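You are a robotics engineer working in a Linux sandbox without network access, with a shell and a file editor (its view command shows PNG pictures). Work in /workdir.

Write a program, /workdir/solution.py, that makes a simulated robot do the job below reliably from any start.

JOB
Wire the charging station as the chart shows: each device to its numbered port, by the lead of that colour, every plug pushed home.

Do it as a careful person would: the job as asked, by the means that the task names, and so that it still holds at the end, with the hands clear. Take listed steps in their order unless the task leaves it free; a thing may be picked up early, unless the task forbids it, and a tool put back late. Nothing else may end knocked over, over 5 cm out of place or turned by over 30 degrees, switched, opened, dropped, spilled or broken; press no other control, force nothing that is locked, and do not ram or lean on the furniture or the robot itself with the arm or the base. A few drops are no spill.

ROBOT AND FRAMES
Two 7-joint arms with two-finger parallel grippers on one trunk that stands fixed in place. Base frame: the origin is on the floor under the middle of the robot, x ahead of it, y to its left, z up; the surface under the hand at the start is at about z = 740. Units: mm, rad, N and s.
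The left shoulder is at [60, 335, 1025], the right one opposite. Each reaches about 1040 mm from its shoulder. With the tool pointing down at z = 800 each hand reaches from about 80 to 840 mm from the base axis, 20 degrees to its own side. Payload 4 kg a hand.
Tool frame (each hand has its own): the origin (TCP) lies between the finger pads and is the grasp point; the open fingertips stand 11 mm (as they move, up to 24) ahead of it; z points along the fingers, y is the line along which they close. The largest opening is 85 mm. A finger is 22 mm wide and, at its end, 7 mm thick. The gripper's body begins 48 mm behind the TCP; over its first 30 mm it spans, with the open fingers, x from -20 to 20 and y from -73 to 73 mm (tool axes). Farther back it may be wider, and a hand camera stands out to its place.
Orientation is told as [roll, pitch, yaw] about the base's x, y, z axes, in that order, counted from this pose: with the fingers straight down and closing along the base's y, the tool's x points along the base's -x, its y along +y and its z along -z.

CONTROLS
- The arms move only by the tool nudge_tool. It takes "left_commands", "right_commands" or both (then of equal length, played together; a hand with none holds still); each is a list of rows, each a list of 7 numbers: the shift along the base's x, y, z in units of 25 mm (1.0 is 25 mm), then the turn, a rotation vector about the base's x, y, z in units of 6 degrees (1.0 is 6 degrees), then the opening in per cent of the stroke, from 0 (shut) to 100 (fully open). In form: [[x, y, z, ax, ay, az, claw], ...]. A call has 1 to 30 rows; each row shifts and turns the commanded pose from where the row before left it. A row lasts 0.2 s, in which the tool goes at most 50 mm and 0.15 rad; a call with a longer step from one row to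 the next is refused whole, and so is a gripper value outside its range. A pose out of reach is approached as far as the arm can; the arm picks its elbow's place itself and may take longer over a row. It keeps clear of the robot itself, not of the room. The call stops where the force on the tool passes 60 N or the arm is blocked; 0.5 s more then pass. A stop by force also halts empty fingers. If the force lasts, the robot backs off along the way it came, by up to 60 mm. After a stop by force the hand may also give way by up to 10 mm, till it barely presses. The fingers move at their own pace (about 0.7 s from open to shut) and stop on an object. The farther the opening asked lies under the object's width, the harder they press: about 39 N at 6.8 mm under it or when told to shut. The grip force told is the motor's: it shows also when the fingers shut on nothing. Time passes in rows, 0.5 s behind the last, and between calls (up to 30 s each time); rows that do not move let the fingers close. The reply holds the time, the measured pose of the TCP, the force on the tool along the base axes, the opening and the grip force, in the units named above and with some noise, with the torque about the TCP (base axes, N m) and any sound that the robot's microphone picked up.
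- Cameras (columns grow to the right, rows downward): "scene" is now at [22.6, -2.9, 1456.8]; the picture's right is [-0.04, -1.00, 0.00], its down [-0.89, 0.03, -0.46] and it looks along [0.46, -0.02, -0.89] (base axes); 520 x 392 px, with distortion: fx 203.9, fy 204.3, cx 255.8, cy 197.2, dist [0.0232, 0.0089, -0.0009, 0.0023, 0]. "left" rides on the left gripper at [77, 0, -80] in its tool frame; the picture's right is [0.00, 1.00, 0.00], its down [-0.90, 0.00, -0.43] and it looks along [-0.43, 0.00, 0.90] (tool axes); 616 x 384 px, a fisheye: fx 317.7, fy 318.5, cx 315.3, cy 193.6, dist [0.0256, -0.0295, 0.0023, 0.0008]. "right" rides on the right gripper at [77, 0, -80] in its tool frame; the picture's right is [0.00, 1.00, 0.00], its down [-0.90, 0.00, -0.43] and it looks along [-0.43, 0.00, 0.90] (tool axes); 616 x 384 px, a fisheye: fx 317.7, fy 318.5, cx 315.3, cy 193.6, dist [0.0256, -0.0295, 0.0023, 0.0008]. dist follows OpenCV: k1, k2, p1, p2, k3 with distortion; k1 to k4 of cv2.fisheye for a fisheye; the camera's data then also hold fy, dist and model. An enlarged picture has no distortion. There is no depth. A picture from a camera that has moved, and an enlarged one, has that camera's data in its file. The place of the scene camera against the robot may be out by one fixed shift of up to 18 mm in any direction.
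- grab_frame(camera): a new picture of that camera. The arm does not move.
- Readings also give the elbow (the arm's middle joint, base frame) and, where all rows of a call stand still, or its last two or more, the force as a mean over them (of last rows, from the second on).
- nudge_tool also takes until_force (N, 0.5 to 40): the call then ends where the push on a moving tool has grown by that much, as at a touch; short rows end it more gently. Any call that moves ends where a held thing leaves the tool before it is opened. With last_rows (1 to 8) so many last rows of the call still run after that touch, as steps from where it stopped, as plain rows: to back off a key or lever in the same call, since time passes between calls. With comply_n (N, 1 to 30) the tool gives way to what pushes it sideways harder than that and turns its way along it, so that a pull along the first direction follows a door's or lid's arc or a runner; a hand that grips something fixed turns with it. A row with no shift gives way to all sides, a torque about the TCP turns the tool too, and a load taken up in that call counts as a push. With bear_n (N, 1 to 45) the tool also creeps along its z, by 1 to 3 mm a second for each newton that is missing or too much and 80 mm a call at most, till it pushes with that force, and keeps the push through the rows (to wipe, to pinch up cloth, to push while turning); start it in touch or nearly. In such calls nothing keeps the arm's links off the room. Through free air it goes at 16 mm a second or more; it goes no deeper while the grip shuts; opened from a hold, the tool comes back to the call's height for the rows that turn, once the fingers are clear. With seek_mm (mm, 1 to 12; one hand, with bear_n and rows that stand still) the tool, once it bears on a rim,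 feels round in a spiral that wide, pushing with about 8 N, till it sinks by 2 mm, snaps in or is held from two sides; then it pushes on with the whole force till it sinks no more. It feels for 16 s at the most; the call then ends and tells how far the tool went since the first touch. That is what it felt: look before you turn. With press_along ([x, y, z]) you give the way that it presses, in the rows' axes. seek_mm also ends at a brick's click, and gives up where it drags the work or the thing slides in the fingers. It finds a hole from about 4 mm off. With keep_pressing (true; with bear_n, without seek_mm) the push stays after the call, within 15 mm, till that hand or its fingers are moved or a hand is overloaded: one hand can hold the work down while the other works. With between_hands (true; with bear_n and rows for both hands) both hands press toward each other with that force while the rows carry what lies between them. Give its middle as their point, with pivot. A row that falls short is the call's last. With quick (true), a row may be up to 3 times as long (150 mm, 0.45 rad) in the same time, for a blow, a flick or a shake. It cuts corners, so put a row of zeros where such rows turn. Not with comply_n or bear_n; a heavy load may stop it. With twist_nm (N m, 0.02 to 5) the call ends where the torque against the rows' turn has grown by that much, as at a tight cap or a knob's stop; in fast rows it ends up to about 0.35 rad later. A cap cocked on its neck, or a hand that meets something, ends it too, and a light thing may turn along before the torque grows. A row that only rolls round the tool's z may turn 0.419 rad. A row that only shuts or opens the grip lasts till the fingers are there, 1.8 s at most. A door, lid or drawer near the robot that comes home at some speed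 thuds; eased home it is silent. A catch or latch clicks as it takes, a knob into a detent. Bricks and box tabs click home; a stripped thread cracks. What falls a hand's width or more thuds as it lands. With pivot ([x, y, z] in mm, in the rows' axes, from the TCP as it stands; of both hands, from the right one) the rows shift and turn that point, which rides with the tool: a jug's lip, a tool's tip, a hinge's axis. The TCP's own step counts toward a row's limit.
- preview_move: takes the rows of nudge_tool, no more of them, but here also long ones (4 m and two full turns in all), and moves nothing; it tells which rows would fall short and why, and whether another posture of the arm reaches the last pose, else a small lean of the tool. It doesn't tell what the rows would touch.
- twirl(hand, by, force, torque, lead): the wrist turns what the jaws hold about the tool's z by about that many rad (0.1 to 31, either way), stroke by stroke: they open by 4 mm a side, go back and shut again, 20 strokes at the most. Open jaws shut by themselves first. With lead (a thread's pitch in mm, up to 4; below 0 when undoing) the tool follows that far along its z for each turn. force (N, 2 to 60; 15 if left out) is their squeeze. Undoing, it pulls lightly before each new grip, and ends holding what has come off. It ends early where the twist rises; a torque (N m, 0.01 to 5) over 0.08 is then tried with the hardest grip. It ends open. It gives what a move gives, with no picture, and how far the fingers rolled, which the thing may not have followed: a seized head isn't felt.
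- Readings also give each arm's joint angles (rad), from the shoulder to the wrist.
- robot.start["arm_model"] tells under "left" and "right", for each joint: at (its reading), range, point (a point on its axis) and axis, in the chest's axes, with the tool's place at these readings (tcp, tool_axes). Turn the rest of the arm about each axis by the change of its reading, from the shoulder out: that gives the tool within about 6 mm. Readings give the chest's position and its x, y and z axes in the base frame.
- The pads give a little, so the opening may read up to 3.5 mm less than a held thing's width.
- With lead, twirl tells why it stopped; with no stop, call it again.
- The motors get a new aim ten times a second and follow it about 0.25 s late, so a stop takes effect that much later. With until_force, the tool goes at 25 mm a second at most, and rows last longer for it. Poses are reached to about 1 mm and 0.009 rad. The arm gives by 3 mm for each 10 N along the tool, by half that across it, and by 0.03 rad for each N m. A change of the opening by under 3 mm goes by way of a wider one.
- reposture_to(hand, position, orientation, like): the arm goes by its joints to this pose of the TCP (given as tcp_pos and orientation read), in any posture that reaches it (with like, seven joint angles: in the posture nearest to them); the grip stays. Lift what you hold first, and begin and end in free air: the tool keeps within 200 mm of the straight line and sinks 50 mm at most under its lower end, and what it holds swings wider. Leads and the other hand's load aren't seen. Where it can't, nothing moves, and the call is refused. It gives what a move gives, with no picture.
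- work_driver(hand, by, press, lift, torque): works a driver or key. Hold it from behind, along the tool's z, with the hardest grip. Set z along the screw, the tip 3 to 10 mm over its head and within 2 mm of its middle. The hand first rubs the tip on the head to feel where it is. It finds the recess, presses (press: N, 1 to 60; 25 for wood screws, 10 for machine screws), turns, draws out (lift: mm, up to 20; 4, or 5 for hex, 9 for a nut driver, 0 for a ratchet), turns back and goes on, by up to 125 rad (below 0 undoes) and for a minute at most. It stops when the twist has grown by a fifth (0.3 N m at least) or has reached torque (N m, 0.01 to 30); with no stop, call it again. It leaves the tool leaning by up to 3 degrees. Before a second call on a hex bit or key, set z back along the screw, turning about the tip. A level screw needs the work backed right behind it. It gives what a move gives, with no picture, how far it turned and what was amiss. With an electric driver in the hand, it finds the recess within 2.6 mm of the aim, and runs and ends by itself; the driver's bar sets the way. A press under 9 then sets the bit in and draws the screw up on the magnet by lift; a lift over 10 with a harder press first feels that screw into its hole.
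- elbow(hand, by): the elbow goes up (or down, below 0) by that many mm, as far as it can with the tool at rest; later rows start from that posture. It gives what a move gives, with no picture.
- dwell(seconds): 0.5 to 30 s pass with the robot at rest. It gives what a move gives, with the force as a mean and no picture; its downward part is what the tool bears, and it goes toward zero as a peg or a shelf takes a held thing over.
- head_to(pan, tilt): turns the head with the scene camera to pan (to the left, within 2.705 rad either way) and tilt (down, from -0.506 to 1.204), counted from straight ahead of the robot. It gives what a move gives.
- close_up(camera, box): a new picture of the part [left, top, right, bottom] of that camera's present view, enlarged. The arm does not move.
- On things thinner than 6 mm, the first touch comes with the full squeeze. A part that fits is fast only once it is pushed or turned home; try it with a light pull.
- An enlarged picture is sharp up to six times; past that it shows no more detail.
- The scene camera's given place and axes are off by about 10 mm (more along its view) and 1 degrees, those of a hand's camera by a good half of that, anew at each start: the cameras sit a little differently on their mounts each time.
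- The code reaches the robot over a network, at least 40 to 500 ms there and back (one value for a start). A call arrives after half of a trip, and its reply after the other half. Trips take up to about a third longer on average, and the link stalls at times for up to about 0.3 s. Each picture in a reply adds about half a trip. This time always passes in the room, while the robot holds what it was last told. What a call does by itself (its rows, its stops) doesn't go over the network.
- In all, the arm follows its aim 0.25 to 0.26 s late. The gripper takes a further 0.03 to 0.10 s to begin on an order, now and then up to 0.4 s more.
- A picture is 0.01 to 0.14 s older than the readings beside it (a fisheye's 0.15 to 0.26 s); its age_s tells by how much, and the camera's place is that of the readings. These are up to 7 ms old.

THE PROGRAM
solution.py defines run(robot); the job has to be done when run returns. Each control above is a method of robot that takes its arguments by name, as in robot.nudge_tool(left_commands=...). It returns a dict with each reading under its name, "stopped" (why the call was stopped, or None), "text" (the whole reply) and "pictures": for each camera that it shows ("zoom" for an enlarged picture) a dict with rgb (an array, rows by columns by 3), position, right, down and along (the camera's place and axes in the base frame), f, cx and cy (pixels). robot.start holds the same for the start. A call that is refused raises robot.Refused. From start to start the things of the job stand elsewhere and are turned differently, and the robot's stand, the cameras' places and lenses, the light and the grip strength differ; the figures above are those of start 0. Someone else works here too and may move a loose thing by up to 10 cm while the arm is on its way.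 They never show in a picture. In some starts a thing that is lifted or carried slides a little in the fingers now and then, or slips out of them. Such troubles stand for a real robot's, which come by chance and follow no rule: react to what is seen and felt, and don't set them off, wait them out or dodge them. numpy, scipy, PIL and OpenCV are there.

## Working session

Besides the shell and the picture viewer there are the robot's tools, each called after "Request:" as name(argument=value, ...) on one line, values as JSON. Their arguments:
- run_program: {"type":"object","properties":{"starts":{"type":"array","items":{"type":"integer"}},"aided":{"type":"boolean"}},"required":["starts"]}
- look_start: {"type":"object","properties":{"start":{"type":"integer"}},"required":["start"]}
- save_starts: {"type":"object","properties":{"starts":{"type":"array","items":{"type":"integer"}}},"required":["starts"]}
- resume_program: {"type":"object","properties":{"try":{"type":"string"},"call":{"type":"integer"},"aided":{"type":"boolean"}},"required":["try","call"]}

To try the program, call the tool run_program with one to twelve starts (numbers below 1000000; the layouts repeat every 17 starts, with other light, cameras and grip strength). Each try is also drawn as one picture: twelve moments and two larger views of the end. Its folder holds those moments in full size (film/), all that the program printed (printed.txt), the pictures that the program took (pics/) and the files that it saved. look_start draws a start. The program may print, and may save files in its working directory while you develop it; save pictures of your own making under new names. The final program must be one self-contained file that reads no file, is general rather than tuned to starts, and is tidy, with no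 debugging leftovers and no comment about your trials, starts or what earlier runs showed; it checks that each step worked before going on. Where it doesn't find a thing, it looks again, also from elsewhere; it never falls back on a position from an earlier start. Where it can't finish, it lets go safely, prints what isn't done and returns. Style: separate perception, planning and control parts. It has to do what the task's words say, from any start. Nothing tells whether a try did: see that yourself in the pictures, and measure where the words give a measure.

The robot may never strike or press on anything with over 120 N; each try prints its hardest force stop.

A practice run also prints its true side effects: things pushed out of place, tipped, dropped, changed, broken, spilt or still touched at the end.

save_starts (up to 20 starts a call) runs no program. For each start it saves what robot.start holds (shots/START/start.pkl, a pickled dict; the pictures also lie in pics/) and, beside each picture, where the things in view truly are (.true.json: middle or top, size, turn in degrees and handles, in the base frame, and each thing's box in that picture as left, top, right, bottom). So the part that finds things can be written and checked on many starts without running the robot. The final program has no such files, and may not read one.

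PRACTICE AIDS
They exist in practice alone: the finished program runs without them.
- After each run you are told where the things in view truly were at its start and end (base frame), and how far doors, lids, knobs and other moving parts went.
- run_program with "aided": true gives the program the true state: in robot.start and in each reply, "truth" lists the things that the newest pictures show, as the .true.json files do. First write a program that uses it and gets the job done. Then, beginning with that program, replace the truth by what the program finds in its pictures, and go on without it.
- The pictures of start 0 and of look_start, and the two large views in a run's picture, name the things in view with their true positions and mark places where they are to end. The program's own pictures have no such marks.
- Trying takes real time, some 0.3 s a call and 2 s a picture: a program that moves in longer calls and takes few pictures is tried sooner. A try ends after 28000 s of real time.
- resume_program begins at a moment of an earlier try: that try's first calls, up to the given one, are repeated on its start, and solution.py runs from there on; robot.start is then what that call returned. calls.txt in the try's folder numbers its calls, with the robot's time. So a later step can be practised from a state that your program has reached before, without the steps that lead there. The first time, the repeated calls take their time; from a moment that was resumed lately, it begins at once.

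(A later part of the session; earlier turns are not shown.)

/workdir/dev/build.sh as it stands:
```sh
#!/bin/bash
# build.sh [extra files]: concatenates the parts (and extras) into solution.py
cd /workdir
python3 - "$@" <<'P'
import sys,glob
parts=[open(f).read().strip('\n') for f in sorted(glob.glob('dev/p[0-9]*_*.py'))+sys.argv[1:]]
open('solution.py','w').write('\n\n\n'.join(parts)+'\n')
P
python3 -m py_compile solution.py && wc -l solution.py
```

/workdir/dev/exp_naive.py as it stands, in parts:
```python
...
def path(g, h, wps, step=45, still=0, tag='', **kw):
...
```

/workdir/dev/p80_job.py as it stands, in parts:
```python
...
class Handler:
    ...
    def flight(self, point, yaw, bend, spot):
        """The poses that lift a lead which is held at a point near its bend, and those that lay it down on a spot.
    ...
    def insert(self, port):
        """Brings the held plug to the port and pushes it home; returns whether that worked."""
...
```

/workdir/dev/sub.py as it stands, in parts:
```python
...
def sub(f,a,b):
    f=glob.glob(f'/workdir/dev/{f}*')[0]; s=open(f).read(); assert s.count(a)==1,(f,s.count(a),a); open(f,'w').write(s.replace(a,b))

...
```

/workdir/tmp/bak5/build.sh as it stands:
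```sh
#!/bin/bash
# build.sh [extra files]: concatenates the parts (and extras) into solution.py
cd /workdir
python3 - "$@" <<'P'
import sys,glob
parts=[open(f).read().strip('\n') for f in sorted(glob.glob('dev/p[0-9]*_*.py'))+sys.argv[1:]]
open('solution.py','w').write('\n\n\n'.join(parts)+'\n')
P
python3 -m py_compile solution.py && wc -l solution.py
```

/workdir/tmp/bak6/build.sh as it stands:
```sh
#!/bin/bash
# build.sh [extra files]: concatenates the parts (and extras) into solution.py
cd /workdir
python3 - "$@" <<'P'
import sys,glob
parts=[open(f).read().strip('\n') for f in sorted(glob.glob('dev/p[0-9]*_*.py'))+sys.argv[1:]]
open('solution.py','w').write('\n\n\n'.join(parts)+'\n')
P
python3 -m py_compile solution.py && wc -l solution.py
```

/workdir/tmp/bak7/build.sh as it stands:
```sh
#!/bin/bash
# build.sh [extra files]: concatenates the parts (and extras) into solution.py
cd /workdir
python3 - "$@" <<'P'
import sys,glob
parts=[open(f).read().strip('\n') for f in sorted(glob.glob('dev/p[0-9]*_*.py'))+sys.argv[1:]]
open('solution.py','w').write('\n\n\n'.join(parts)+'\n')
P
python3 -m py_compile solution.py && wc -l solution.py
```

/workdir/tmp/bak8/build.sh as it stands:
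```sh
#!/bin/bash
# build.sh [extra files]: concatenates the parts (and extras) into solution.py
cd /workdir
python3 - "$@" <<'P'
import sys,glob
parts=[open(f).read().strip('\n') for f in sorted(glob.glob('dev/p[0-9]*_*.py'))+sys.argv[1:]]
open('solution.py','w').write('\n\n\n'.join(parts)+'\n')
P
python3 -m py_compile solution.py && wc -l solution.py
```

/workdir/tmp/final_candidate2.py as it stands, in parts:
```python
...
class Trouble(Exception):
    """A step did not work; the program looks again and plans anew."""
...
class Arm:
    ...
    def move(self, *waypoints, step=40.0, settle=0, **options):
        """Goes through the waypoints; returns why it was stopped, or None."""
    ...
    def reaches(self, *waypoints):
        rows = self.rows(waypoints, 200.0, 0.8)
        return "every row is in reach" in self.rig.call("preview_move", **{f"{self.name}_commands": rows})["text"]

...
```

```bash
cd /workdir; cat dev/sub.py; python3 - <<'E'
import sys; sys.path.insert(0,'dev')
from sub import sub
sub('p80','''    def lift_over(self, grip, bend, spot):
        """Lifts a lead by its bend till it hangs free, and lays it out straight; returns whether it got to the spot.
        A lead that tugs goes back down the slant that it came up: lowered on to itself, it would kink."""
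        arm = self.arm
        up, down = self.flight(grip.point, arm.aim[5], bend, spot)
        free''','''    def flight_in_reach(self, grip, bend, spots):
        """The flight to the first of some spots that the arm reaches from the posture in which it holds the lead."""
        for spot in spots:
            up, down = self.flight(grip.point, self.arm.aim[5], bend, spot)
            if self.arm.reaches(*up, *down):
                return up, down
        raise Trouble(f"the {self.arm.name} arm has no room to lay the {grip.end.colour} lead out")

    def lift_over(self, grip, bend, spots):
        """Lifts a lead by its bend till it hangs free, and lays it out straight; returns whether it got to a spot.
        A lead that tugs goes back down the slant that it came up: lowered on to itself, it would kink."""
        arm = self.arm
        up, down = self.flight_in_reach(grip, bend, spots)
        free''')
sub('p80','return self.lift_over(grip, move.bend, spot)','return self.lift_over(grip, move.bend, [spot, *move.spots])')
E
grep -n "lift_over\|flight" dev/x_*.py | cut -c1-160; echo "044_start7 271" > tmp/resume.txt; dev/build.sh dev/x_trace.py
```

```text
import glob
def sub(f,a,b):
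    f=glob.glob(f'/workdir/dev/{f}*')[0]; s=open(f).read(); assert s.count(a)==1,(f,s.count(a),a); open(f,'w').write(s.replace(a,b))

def cut(part,start,end,new):
    import glob
    f=glob.glob(f'/workdir/dev/{part}*.py')[0]; s=open(f).read()
    a=s.index(start); b=s.index(end,a) if end else len(s)
    open(f,'w').write(s[:a]+new+s[b:])
dev/x_edge.py:19:_lift=Handler.lift_over; _put=Handler.put_down
dev/x_edge.py:20:def lift_over(self,*a):
dev/x_edge.py:27:Handler.lift_over=lift_over
dev/x_edge2.py:21:_lift=Handler.lift_over; _put=Handler.put_down
dev/x_edge2.py:22:def lift_over(self,*a):
dev/x_edge2.py:29:Handler.lift_over=lift_over
2067 solution.py
```

Request:
resume_program(try="044_start7", call=271)

```text
start 7: the program ran to its end; ended at 1029 s after 411 calls; force stops 0; side effects: none; picture: runs/046_start7/film.png
truly, at the start (base frame, mm): red lead middle [310.0, 57.0, 742.0]; red plug middle [427.0, 86.0, 744.0], turned -89.0 degrees; red plug middle [428.0, 30.0, 744.0], turned -89.0 degrees; blue lead middle [258.0, -240.0, 742.0]; blue plug middle [347.0, -160.0, 744.0], turned -62.0 degrees; blue plug middle [374.0, -209.0, 744.0], turned -62.0 degrees; yellow lead middle [293.0, 259.0, 742.0]; yellow plug middle [411.0, 235.0, 744.0], turned -115.0 degrees; yellow plug middle [388.0, 185.0, 744.0], turned -115.0 degrees; green lead middle [311.0, -58.0, 742.0]; green plug middle [427.0, -86.0, 744.0], turned -117.0 degrees; green plug middle [402.0, -136.0, 744.0], turned -117.0 degrees; pocket router middle [539.0, -245.0, 768.0], turned -90.0 degrees; travel speaker middle [533.0, -145.0, 775.0], turned -90.0 degrees; power bank middle [540.0, 125.0, 768.0], turned -90.0 degrees; loan phone middle [562.0, 225.0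, 768.0], turned -90.0 degrees
truly, at the end (base frame, mm): red lead middle [373.0, 118.0, 754.0]; red plug middle [478.0, 225.0, 768.0], turned -90.0 degrees; red plug middle [478.0, 8.0, 768.0], turned -90.0 degrees; blue lead middle [363.0, 83.0, 755.0]; blue plug middle [478.0, 44.0, 768.0], turned -90.0 degrees; yellow lead middle [363.0, -101.0, 755.0]; yellow plug middle [478.0, -64.0, 768.0], turned -90.0 degrees; yellow plug middle [478.0, -145.0, 768.0], turned -90.0 degrees; green lead middle [374.0, -133.0, 754.0]; green plug middle [478.0, -28.0, 768.0], turned -90.0 degrees; green plug middle [478.0, -245.0, 768.0], turned -90.0 degrees; wide rocker middle [332.0, 518.0, 744.0], turned -93.0 degrees; scrap tray middle [285.0, -480.0, 755.0], turned -90.0 degrees; wide rocker middle [332.0, 582.0, 744.0], turned -94.0 degrees; earpiece speaker middle [300.0, -610.0, 749.0], turned -90.0 degrees; switch module middle [246.0, 551.0, 752.0], turned -93.0 degrees
All eight plugs are home.
```

```bash
cd /workdir; uptime; grep -E "choose|PRINT|preview left|inspect" runs/046_start7/log.txt | cut -c1-200 | head -70
```

```text
 18:25:53 up  6:26,  0 users,  load average: 0.01, 0.03, 0.00
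 471.0    preview left hand would fall short: row 6 (row 6: the arm would meet the robot's body; short by 4.0 mm and 0.0 rad; an
 471.0    preview left hand would fall short: row 6, 11, 12, 13, 14, 15, 16, 17, 18, 19, 20, 21 (row 6: the arm would meet the r
 471.0    preview left hand would fall short: row 6 (row 6: the arm would meet the robot's body; short by 4.0 mm and 0.0 rad; an
 471.0    preview left hand would fall short: row 6, 11, 12, 13, 14, 15, 16, 17, 18 (row 6: the arm would meet the robot's body;
 471.0    preview left hand would fall short: row 6 (row 6: the arm would meet the robot's body; short by 4.0 mm and 0.0 rad; an
 471.0    preview left hand would fall short: row 6, 11, 12, 13, 14, 15, 16, 17, 18, 19, 20, 21 (row 6: the arm would meet the r
 471.0    preview left hand would fall short: row 6, 21 (row 6: the arm would meet the robot's body; short by 4.0 mm and 0.0 rad
 471.0    preview left hand would fall short: row 6, 11, 12, 13, 14, 15, 16, 17, 18, 19, 20, 21 (row 6: the arm would meet the r
 471.0    preview left hand would fall short: row 6 (row 6: the arm would meet the robot's body; short by 4.0 mm and 0.0 rad; an
 471.0    preview left hand would fall short: row 6, 11, 12, 13, 14, 15, 16, 17, 18, 19, 20, 21 (row 6: the arm would meet the r
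 471.0    preview left hand would fall short: row 6, 21 (row 6: the arm would meet the robot's body; short by 4.0 mm and 0.0 rad
 471.0    preview left hand would fall short: row 6, 11, 12, 13, 14, 15, 16, 17, 18, 19, 20, 21 (row 6: the arm would meet the r
 471.0 choose left blue [-298 -278] reach 207.0 open 14.0 -> ([-279, 27], 0.45) LIFT turn 0.0
 488.7    preview left hand would fall short: row 7, 8, 9 (row 7: joint 3, 7 at its end (1 is at the shoulder); short by 85.0 mm
 488.7    preview left hand would fall short: row 7, 8, 9 (row 7: joint 3, 7 at its end (1 is at the shoulder); short by 85.0 mm
 488.7    preview left hand would fall short: row 7, 8 (row 7: joint 3, 7 at its end (1 is at the shoulder); short by 11.0 mm an
 488.7    preview left hand would fall short: row 6, 7, 8, 9, 10, 11 (row 6: joint 3, 7 at its end (1 is at the shoulder); short
 488.7    preview left hand would fall short: row 6, 7, 8, 9, 10, 11, 12, 13, 14 (row 6: joint 3, 7 at its end (1 is at the shou
 488.7    preview left hand would fall short: row 6, 7, 8, 9, 10, 11, 12, 13, 14 (row 6: joint 3, 7 at its end (1 is at the shou
 488.7    preview left hand would fall short: row 6, 7, 8, 9, 10, 11, 12 (row 6: joint 3, 7 at its end (1 is at the shoulder); s
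 488.7 PRINT Setback: the left arm has no room to lay the blue lead out.
 501.9    preview left hand would fall short: row 5, 6, 7 (row 5: the arm would meet the other arm; short by 6.0 mm and 0.017 ra
 501.9    preview left hand would fall short: row 6, 12, 13, 14, 15, 16, 17, 18, 19, 20, 21 (row 6: the arm would meet the robot
 501.9    preview left hand would fall short: row 5, 6, 7 (row 5: the arm would meet the other arm; short by 6.0 mm and 0.017 ra
 501.9    preview left hand would fall short: row 6, 12, 13, 14, 15, 16 (row 6: the arm would meet the robot's body; short by 6.
 501.9    preview left hand would fall short: row 5, 6, 7 (row 5: the arm would meet the other arm; short by 6.0 mm and 0.017 ra
 501.9    preview left hand would fall short: row 6, 11, 12, 13, 14, 15, 16, 17, 18, 19, 20, 21 (row 6: the arm would meet the r
 501.9    preview left hand would fall short: row 5, 6, 7 (row 5: the arm would meet the other arm; short by 6.0 mm and 0.017 ra
 501.9    preview left hand would fall short: row 6, 11, 12, 13, 14, 15, 16, 17, 18, 19, 20, 21 (row 6: the arm would meet the r
 501.9    preview left hand would fall short: row 5, 6, 7 (row 5: the arm would meet the other arm; short by 6.0 mm and 0.017 ra
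 501.9    preview left hand would fall short: row 6, 11, 12, 13, 14, 15, 16, 17, 18, 19, 20, 21 (row 6: the arm would meet the r
 501.9    preview left hand would fall short: row 5, 6, 7 (row 5: the arm would meet the other arm; short by 6.0 mm and 0.017 ra
 501.9    preview left hand would fall short: row 6, 12, 13, 14, 15, 16, 17 (row 6: the arm would meet the robot's body; short b
 501.9    preview left hand would fall short: row 5 (row 5: the arm would meet the robot's body; short by 5.0 mm and 0.0 rad; an
 501.9    preview left hand would fall short: row 6, 7, 13, 14, 15 (row 6: the arm would meet the robot's body; short by 87.0 mm
 501.9    preview left hand would fall short: row 5 (row 5: the arm would meet the robot's body; short by 5.0 mm and 0.0 rad; an
 501.9    preview left hand would fall short: row 6, 7 (row 6: the arm would meet the robot's body; short by 87.0 mm and 0.087 r
 501.9    preview left hand would fall short: row 5 (row 5: the arm would meet the robot's body; short by 5.0 mm and 0.0 rad; an
 501.9    preview left hand would fall short: row 6, 7, 12, 13, 14, 15, 16, 17 (row 6: the arm would meet the robot's body; shor
 501.9    preview left hand would fall short: row 5 (row 5: the arm would meet the robot's body; short by 5.0 mm and 0.0 rad; an
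 501.9    preview left hand would fall short: row 6, 7, 13, 14, 15 (row 6: the arm would meet the robot's body; short by 87.0 mm
 501.9    preview left hand would fall short: row 5 (row 5: the arm would meet the robot's body; short by 5.0 mm and 0.0 rad; an
 501.9    preview left hand would fall short: row 6, 7, 12, 13, 14, 15, 16 (row 6: the arm would meet the robot's body; short by
 501.9    preview left hand would fall short: row 5 (row 5: the arm would meet the robot's body; short by 5.0 mm and 0.0 rad; an
 501.9    preview left hand would fall short: row 6, 7, 13 (row 6: the arm would meet the robot's body; short by 87.0 mm and 0.0
 501.9 choose left blue [-287 -284] reach 247.0 open 14.0 -> ([-279, 52], 0.3) LIFT turn 3.1
 561.8 choose right green [-102 -174] reach 3.5 open 24.0 -> device 4 from the left turn 0.0
 603.7 choose left blue [-76  57] reach 3.5 open 18.0 -> the charger's port 1 turn 0.0
 644.8 choose left blue [-64 121] reach 3.5 open 24.0 -> device 2 from the left turn 0.0
 684.2    preview left hand would fall short: row 2, 3, 4, 5 (row 2: joint 4 at its end (1 is at the shoulder); short by 21.0 mm
 684.2    preview left hand would fall short: row 5, 6, 7, 8 (row 5: joint 4 at its end (1 is at the shoulder); short by 46.0 mm
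 684.2 choose right yellow [-275  305] reach 223.0 open 14.0 -> ([-279, -52], -0.3) LIFT turn 3.1
 737.6 choose left yellow [-283  -46] reach 227.0 open 14.0 -> ([-287, -156], 0.15) LIFT turn 3.1
 789.7 choose right yellow [-107  -86] reach 3.5 open 24.0 -> the charger's port 4 turn 0.0
 832.8 choose right yellow [ -74 -170] reach 3.5 open 24.0 -> device 3 from the left turn 0.0
 878.9 inspect device 1 from the left [-11.41   0.29] 0.99
 897.0 inspect device 2 from the left [-9.8  -0.17] 0.97
 914.8 inspect the charger's port 1 [-11.54   0.08] 0.96
 932.7 inspect the charger's port 2 [-11.68   0.49] 0.97
 956.0 inspect device 4 from the left [-11.22  -0.15] 1.0
 973.9 inspect device 3 from the left [-11.23   0.54] 1.0
 990.8 inspect the charger's port 4 [-11.52  -0.1 ] 0.97
1008.6 inspect the charger's port 3 [-12.07   0.08] 1.0
1028.5 PRINT All eight plugs are home.
```

View /workdir/runs/046_start7/film.png

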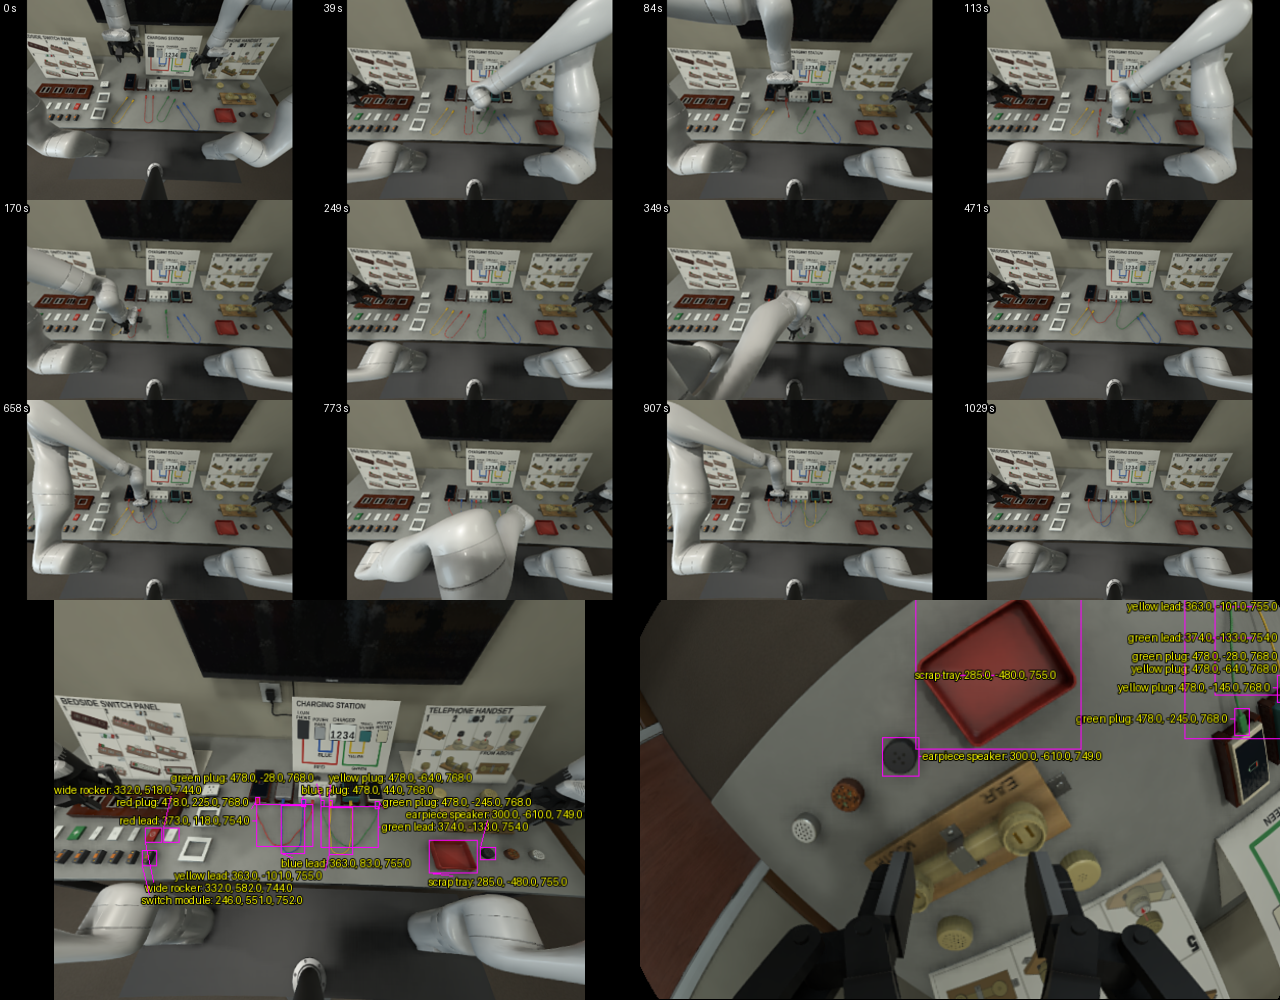

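```bash
cd /workdir; ls runs/046_start7/pics | grep png | tail -24 | tr '\n' ' '; sed -n '/878.9 inspect/,/914.8 inspect/p' runs/046_start7/log.txt | cut -c1-170; grep -c preview runs/046_start7/calls.txt; cat dev/mont.py
```

```text
547_zoom.png 548_zoom.png 553_zoom.png 570_zoom.png 574_zoom.png 575_zoom.png 578_zoom.png 586_zoom.png 599_zoom.png 600_zoom.png 603_zoom.png 611_zoom.png 625_zoom.png 626_zoom.png 628_zoom.png 641_zoom.png 655_zoom.png 668_zoom.png 683_zoom.png 696_zoom.png 708_zoom.png 722_zoom.png 735_zoom.png 736_zoom.png  878.9 inspect device 1 from the left [-11.41   0.29] 0.99
 880.8    #304 l [473.1, 225.8, 813.8] [-0.002, 0.002, 0.005] F [-0.8, -0.4, 0.1] w 20.8  
 883.0    #305 l [474.4, 226.5, 789.2] [-0.004, 0.002, 0.005] F [-0.2, -0.2, -0.2] w 20.8 3 
 884.5    #306 l [474.2, 225.6, 789.3] [-0.005, 0.002, 0.004] F [-0.2, -2.5, 0.8] w 12.4  
 885.9    #307 l [474.3, 225.6, 789.4] [-0.005, 0.004, 0.004] F [-2.3, -2.6, 0.9] w 12.4  
 887.3    #308 l [474.5, 225.6, 789.4] [-0.005, 0.007, 0.002] F [-4.9, -2.3, 1.6] w 12.4  
 888.7    #309 l [474.6, 225.6, 789.5] [-0.003, 0.009, 0.002] F [-7.9, -1.7, 2.6] w 12.4  
 890.5    #310 l [474.5, 225.6, 789.5] [-0.005, 0.009, 0.002] F [0.7, -0.1, -0.5] w 21.3  
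 891.3    #311 l [473.3, 225.4, 789.4] [-0.005, 0.009, 0.002] F [0.2, 0.0, 0.0] w 21.3  
 892.9    #312 l [473.6, 227.0, 811.2] [-0.005, 0.009, 0.003] F [-0.2, 0.7, 0.4] w 21.3 3 
 894.5    #313 l [473.7, 227.0, 811.2] [-0.005, 0.009, 0.002] F [-0.2, 0.1, -0.7] w 46.5  
 895.5    #314 l [473.0, 225.9, 860.8] [-0.005, 0.003, 0.003] F [-0.4, -0.1, 0.5] w 46.5  
 897.0    #315 l [524.1, 127.2, 860.6] [-0.003, 0.0, 0.003] F [0.0, 0.3, 0.0] w 21.3  
 897.0 inspect device 2 from the left [-9.8  -0.17] 0.97
 898.7    #317 l [475.0, 125.1, 814.1] [-0.003, 0.0, 0.001] F [0.2, -0.1, -0.3] w 21.3  
 900.9    #318 l [475.5, 126.4, 789.6] [-0.005, 0.0, 0.003] F [-1.3, 0.4, -0.6] w 21.3 3 
 902.5    #319 l [475.4, 125.6, 789.9] [-0.007, 0.0, 0.002] F [-1.0, -2.2, 0.6] w 12.0  
 903.9    #320 l [475.5, 125.6, 789.9] [-0.005, 0.002, 0.002] F [-2.5, -0.6, 1.2] w 12.0  
 905.3    #321 l [475.7, 125.6, 790.0] [-0.003, 0.005, 0.0] F [-4.8, -1.5, 1.8] w 12.0  
 906.6    #322 l [475.9, 125.4, 790.1] [-0.003, 0.011, -0.002] F [-8.3, -1.3, 1.2] w 12.0  
 908.5    #323 l [475.8, 125.6, 790.1] [-0.003, 0.012, -0.002] F [0.3, -1.2, 0.6] w 21.1  
 909.2    #324 l [474.9, 127.0, 789.8] [-0.003, 0.011, -0.002] F [-1.0, 0.4, 0.4] w 21.1  
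 910.8    #325 l [475.1, 126.4, 812.5] [-0.003, 0.011, -0.002] F [0.3, 0.8, -0.1] w 21.1 3 
 912.2    #326 l [475.2, 126.3, 812.4] [-0.003, 0.011, -0.002] F [-0.2, 0.0, 0.3] w 46.5  
 913.2    #327 l [475.9, 125.8, 860.0] [-0.005, 0.002, 0.0] F [0.6, -1.1, -0.5] w 46.5  
 914.8    #328 l [525.2, 45.2, 862.7] [-0.005, 0.0, 0.0] F [-0.6, -0.4, 0.5] w 21.0  
 914.8 inspect the charger's port 1 [-11.54   0.08] 0.96
139
import cv2, numpy as np, sys
def mont(ims, cols, out, labels=None, scale=1.0):
    h=max(i.shape[0] for i in ims); w=max(i.shape[1] for i in ims)
    rows=[]
    for r in range(0,len(ims),cols):
        hh=max(i.shape[0] for i in ims[r:r+cols])
        row=np.zeros((hh,w*cols,3),np.uint8)
        for k,i in enumerate(ims[r:r+cols]):
            row[:i.shape[0],k*w:k*w+i.shape[1]]=i
            if labels: cv2.putText(row,str(labels[r+k]),(k*w+4,18),0,0.6,(0,255,255),1)
        rows.append(row)
    m=np.vstack(rows)
    if scale!=1: m=cv2.resize(m,None,fx=scale,fy=scale,interpolation=cv2.INTER_AREA if scale<1 else cv2.INTER_CUBIC)
    cv2.imwrite(out,m)
if __name__=='__main__':
    d=sys.argv[1]; cols=int(sys.argv[2]); sc=float(sys.argv[3]); names=sys.argv[4:]
    import glob
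    fs=[glob.glob(f'{d}/pics/{n}*.png')[0] for n in names]
    mont([cv2.imread(f) for f in fs],cols,'/workdir/tmp/a.png',names,sc)
```

```bash
cd /workdir; python3 dev/mont.py runs/046_start7 2 0.8 628 641 735 736
```

```text
(no output)
```

View /workdir/tmp/a.png

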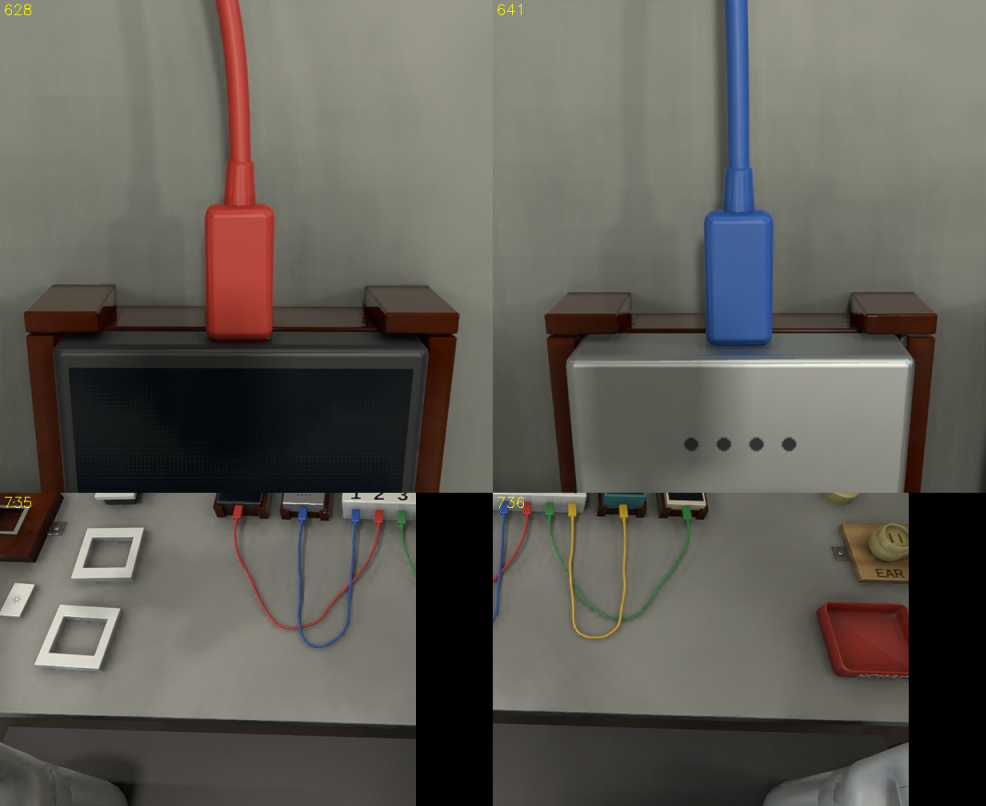

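```bash
cd /workdir; dev/build.sh; mkdir -p tmp/bak9; cp dev/p*.py tmp/bak9/; cp solution.py tmp/final_candidate3.py; awk 'length>120' solution.py | head; python3 -m pyflakes solution.py 2>/dev/null | head; grep -n -i -E "open\(|pickle|truth|debug|TODO|start [0-9]" solution.py | head
```

```text
2000 solution.py
```

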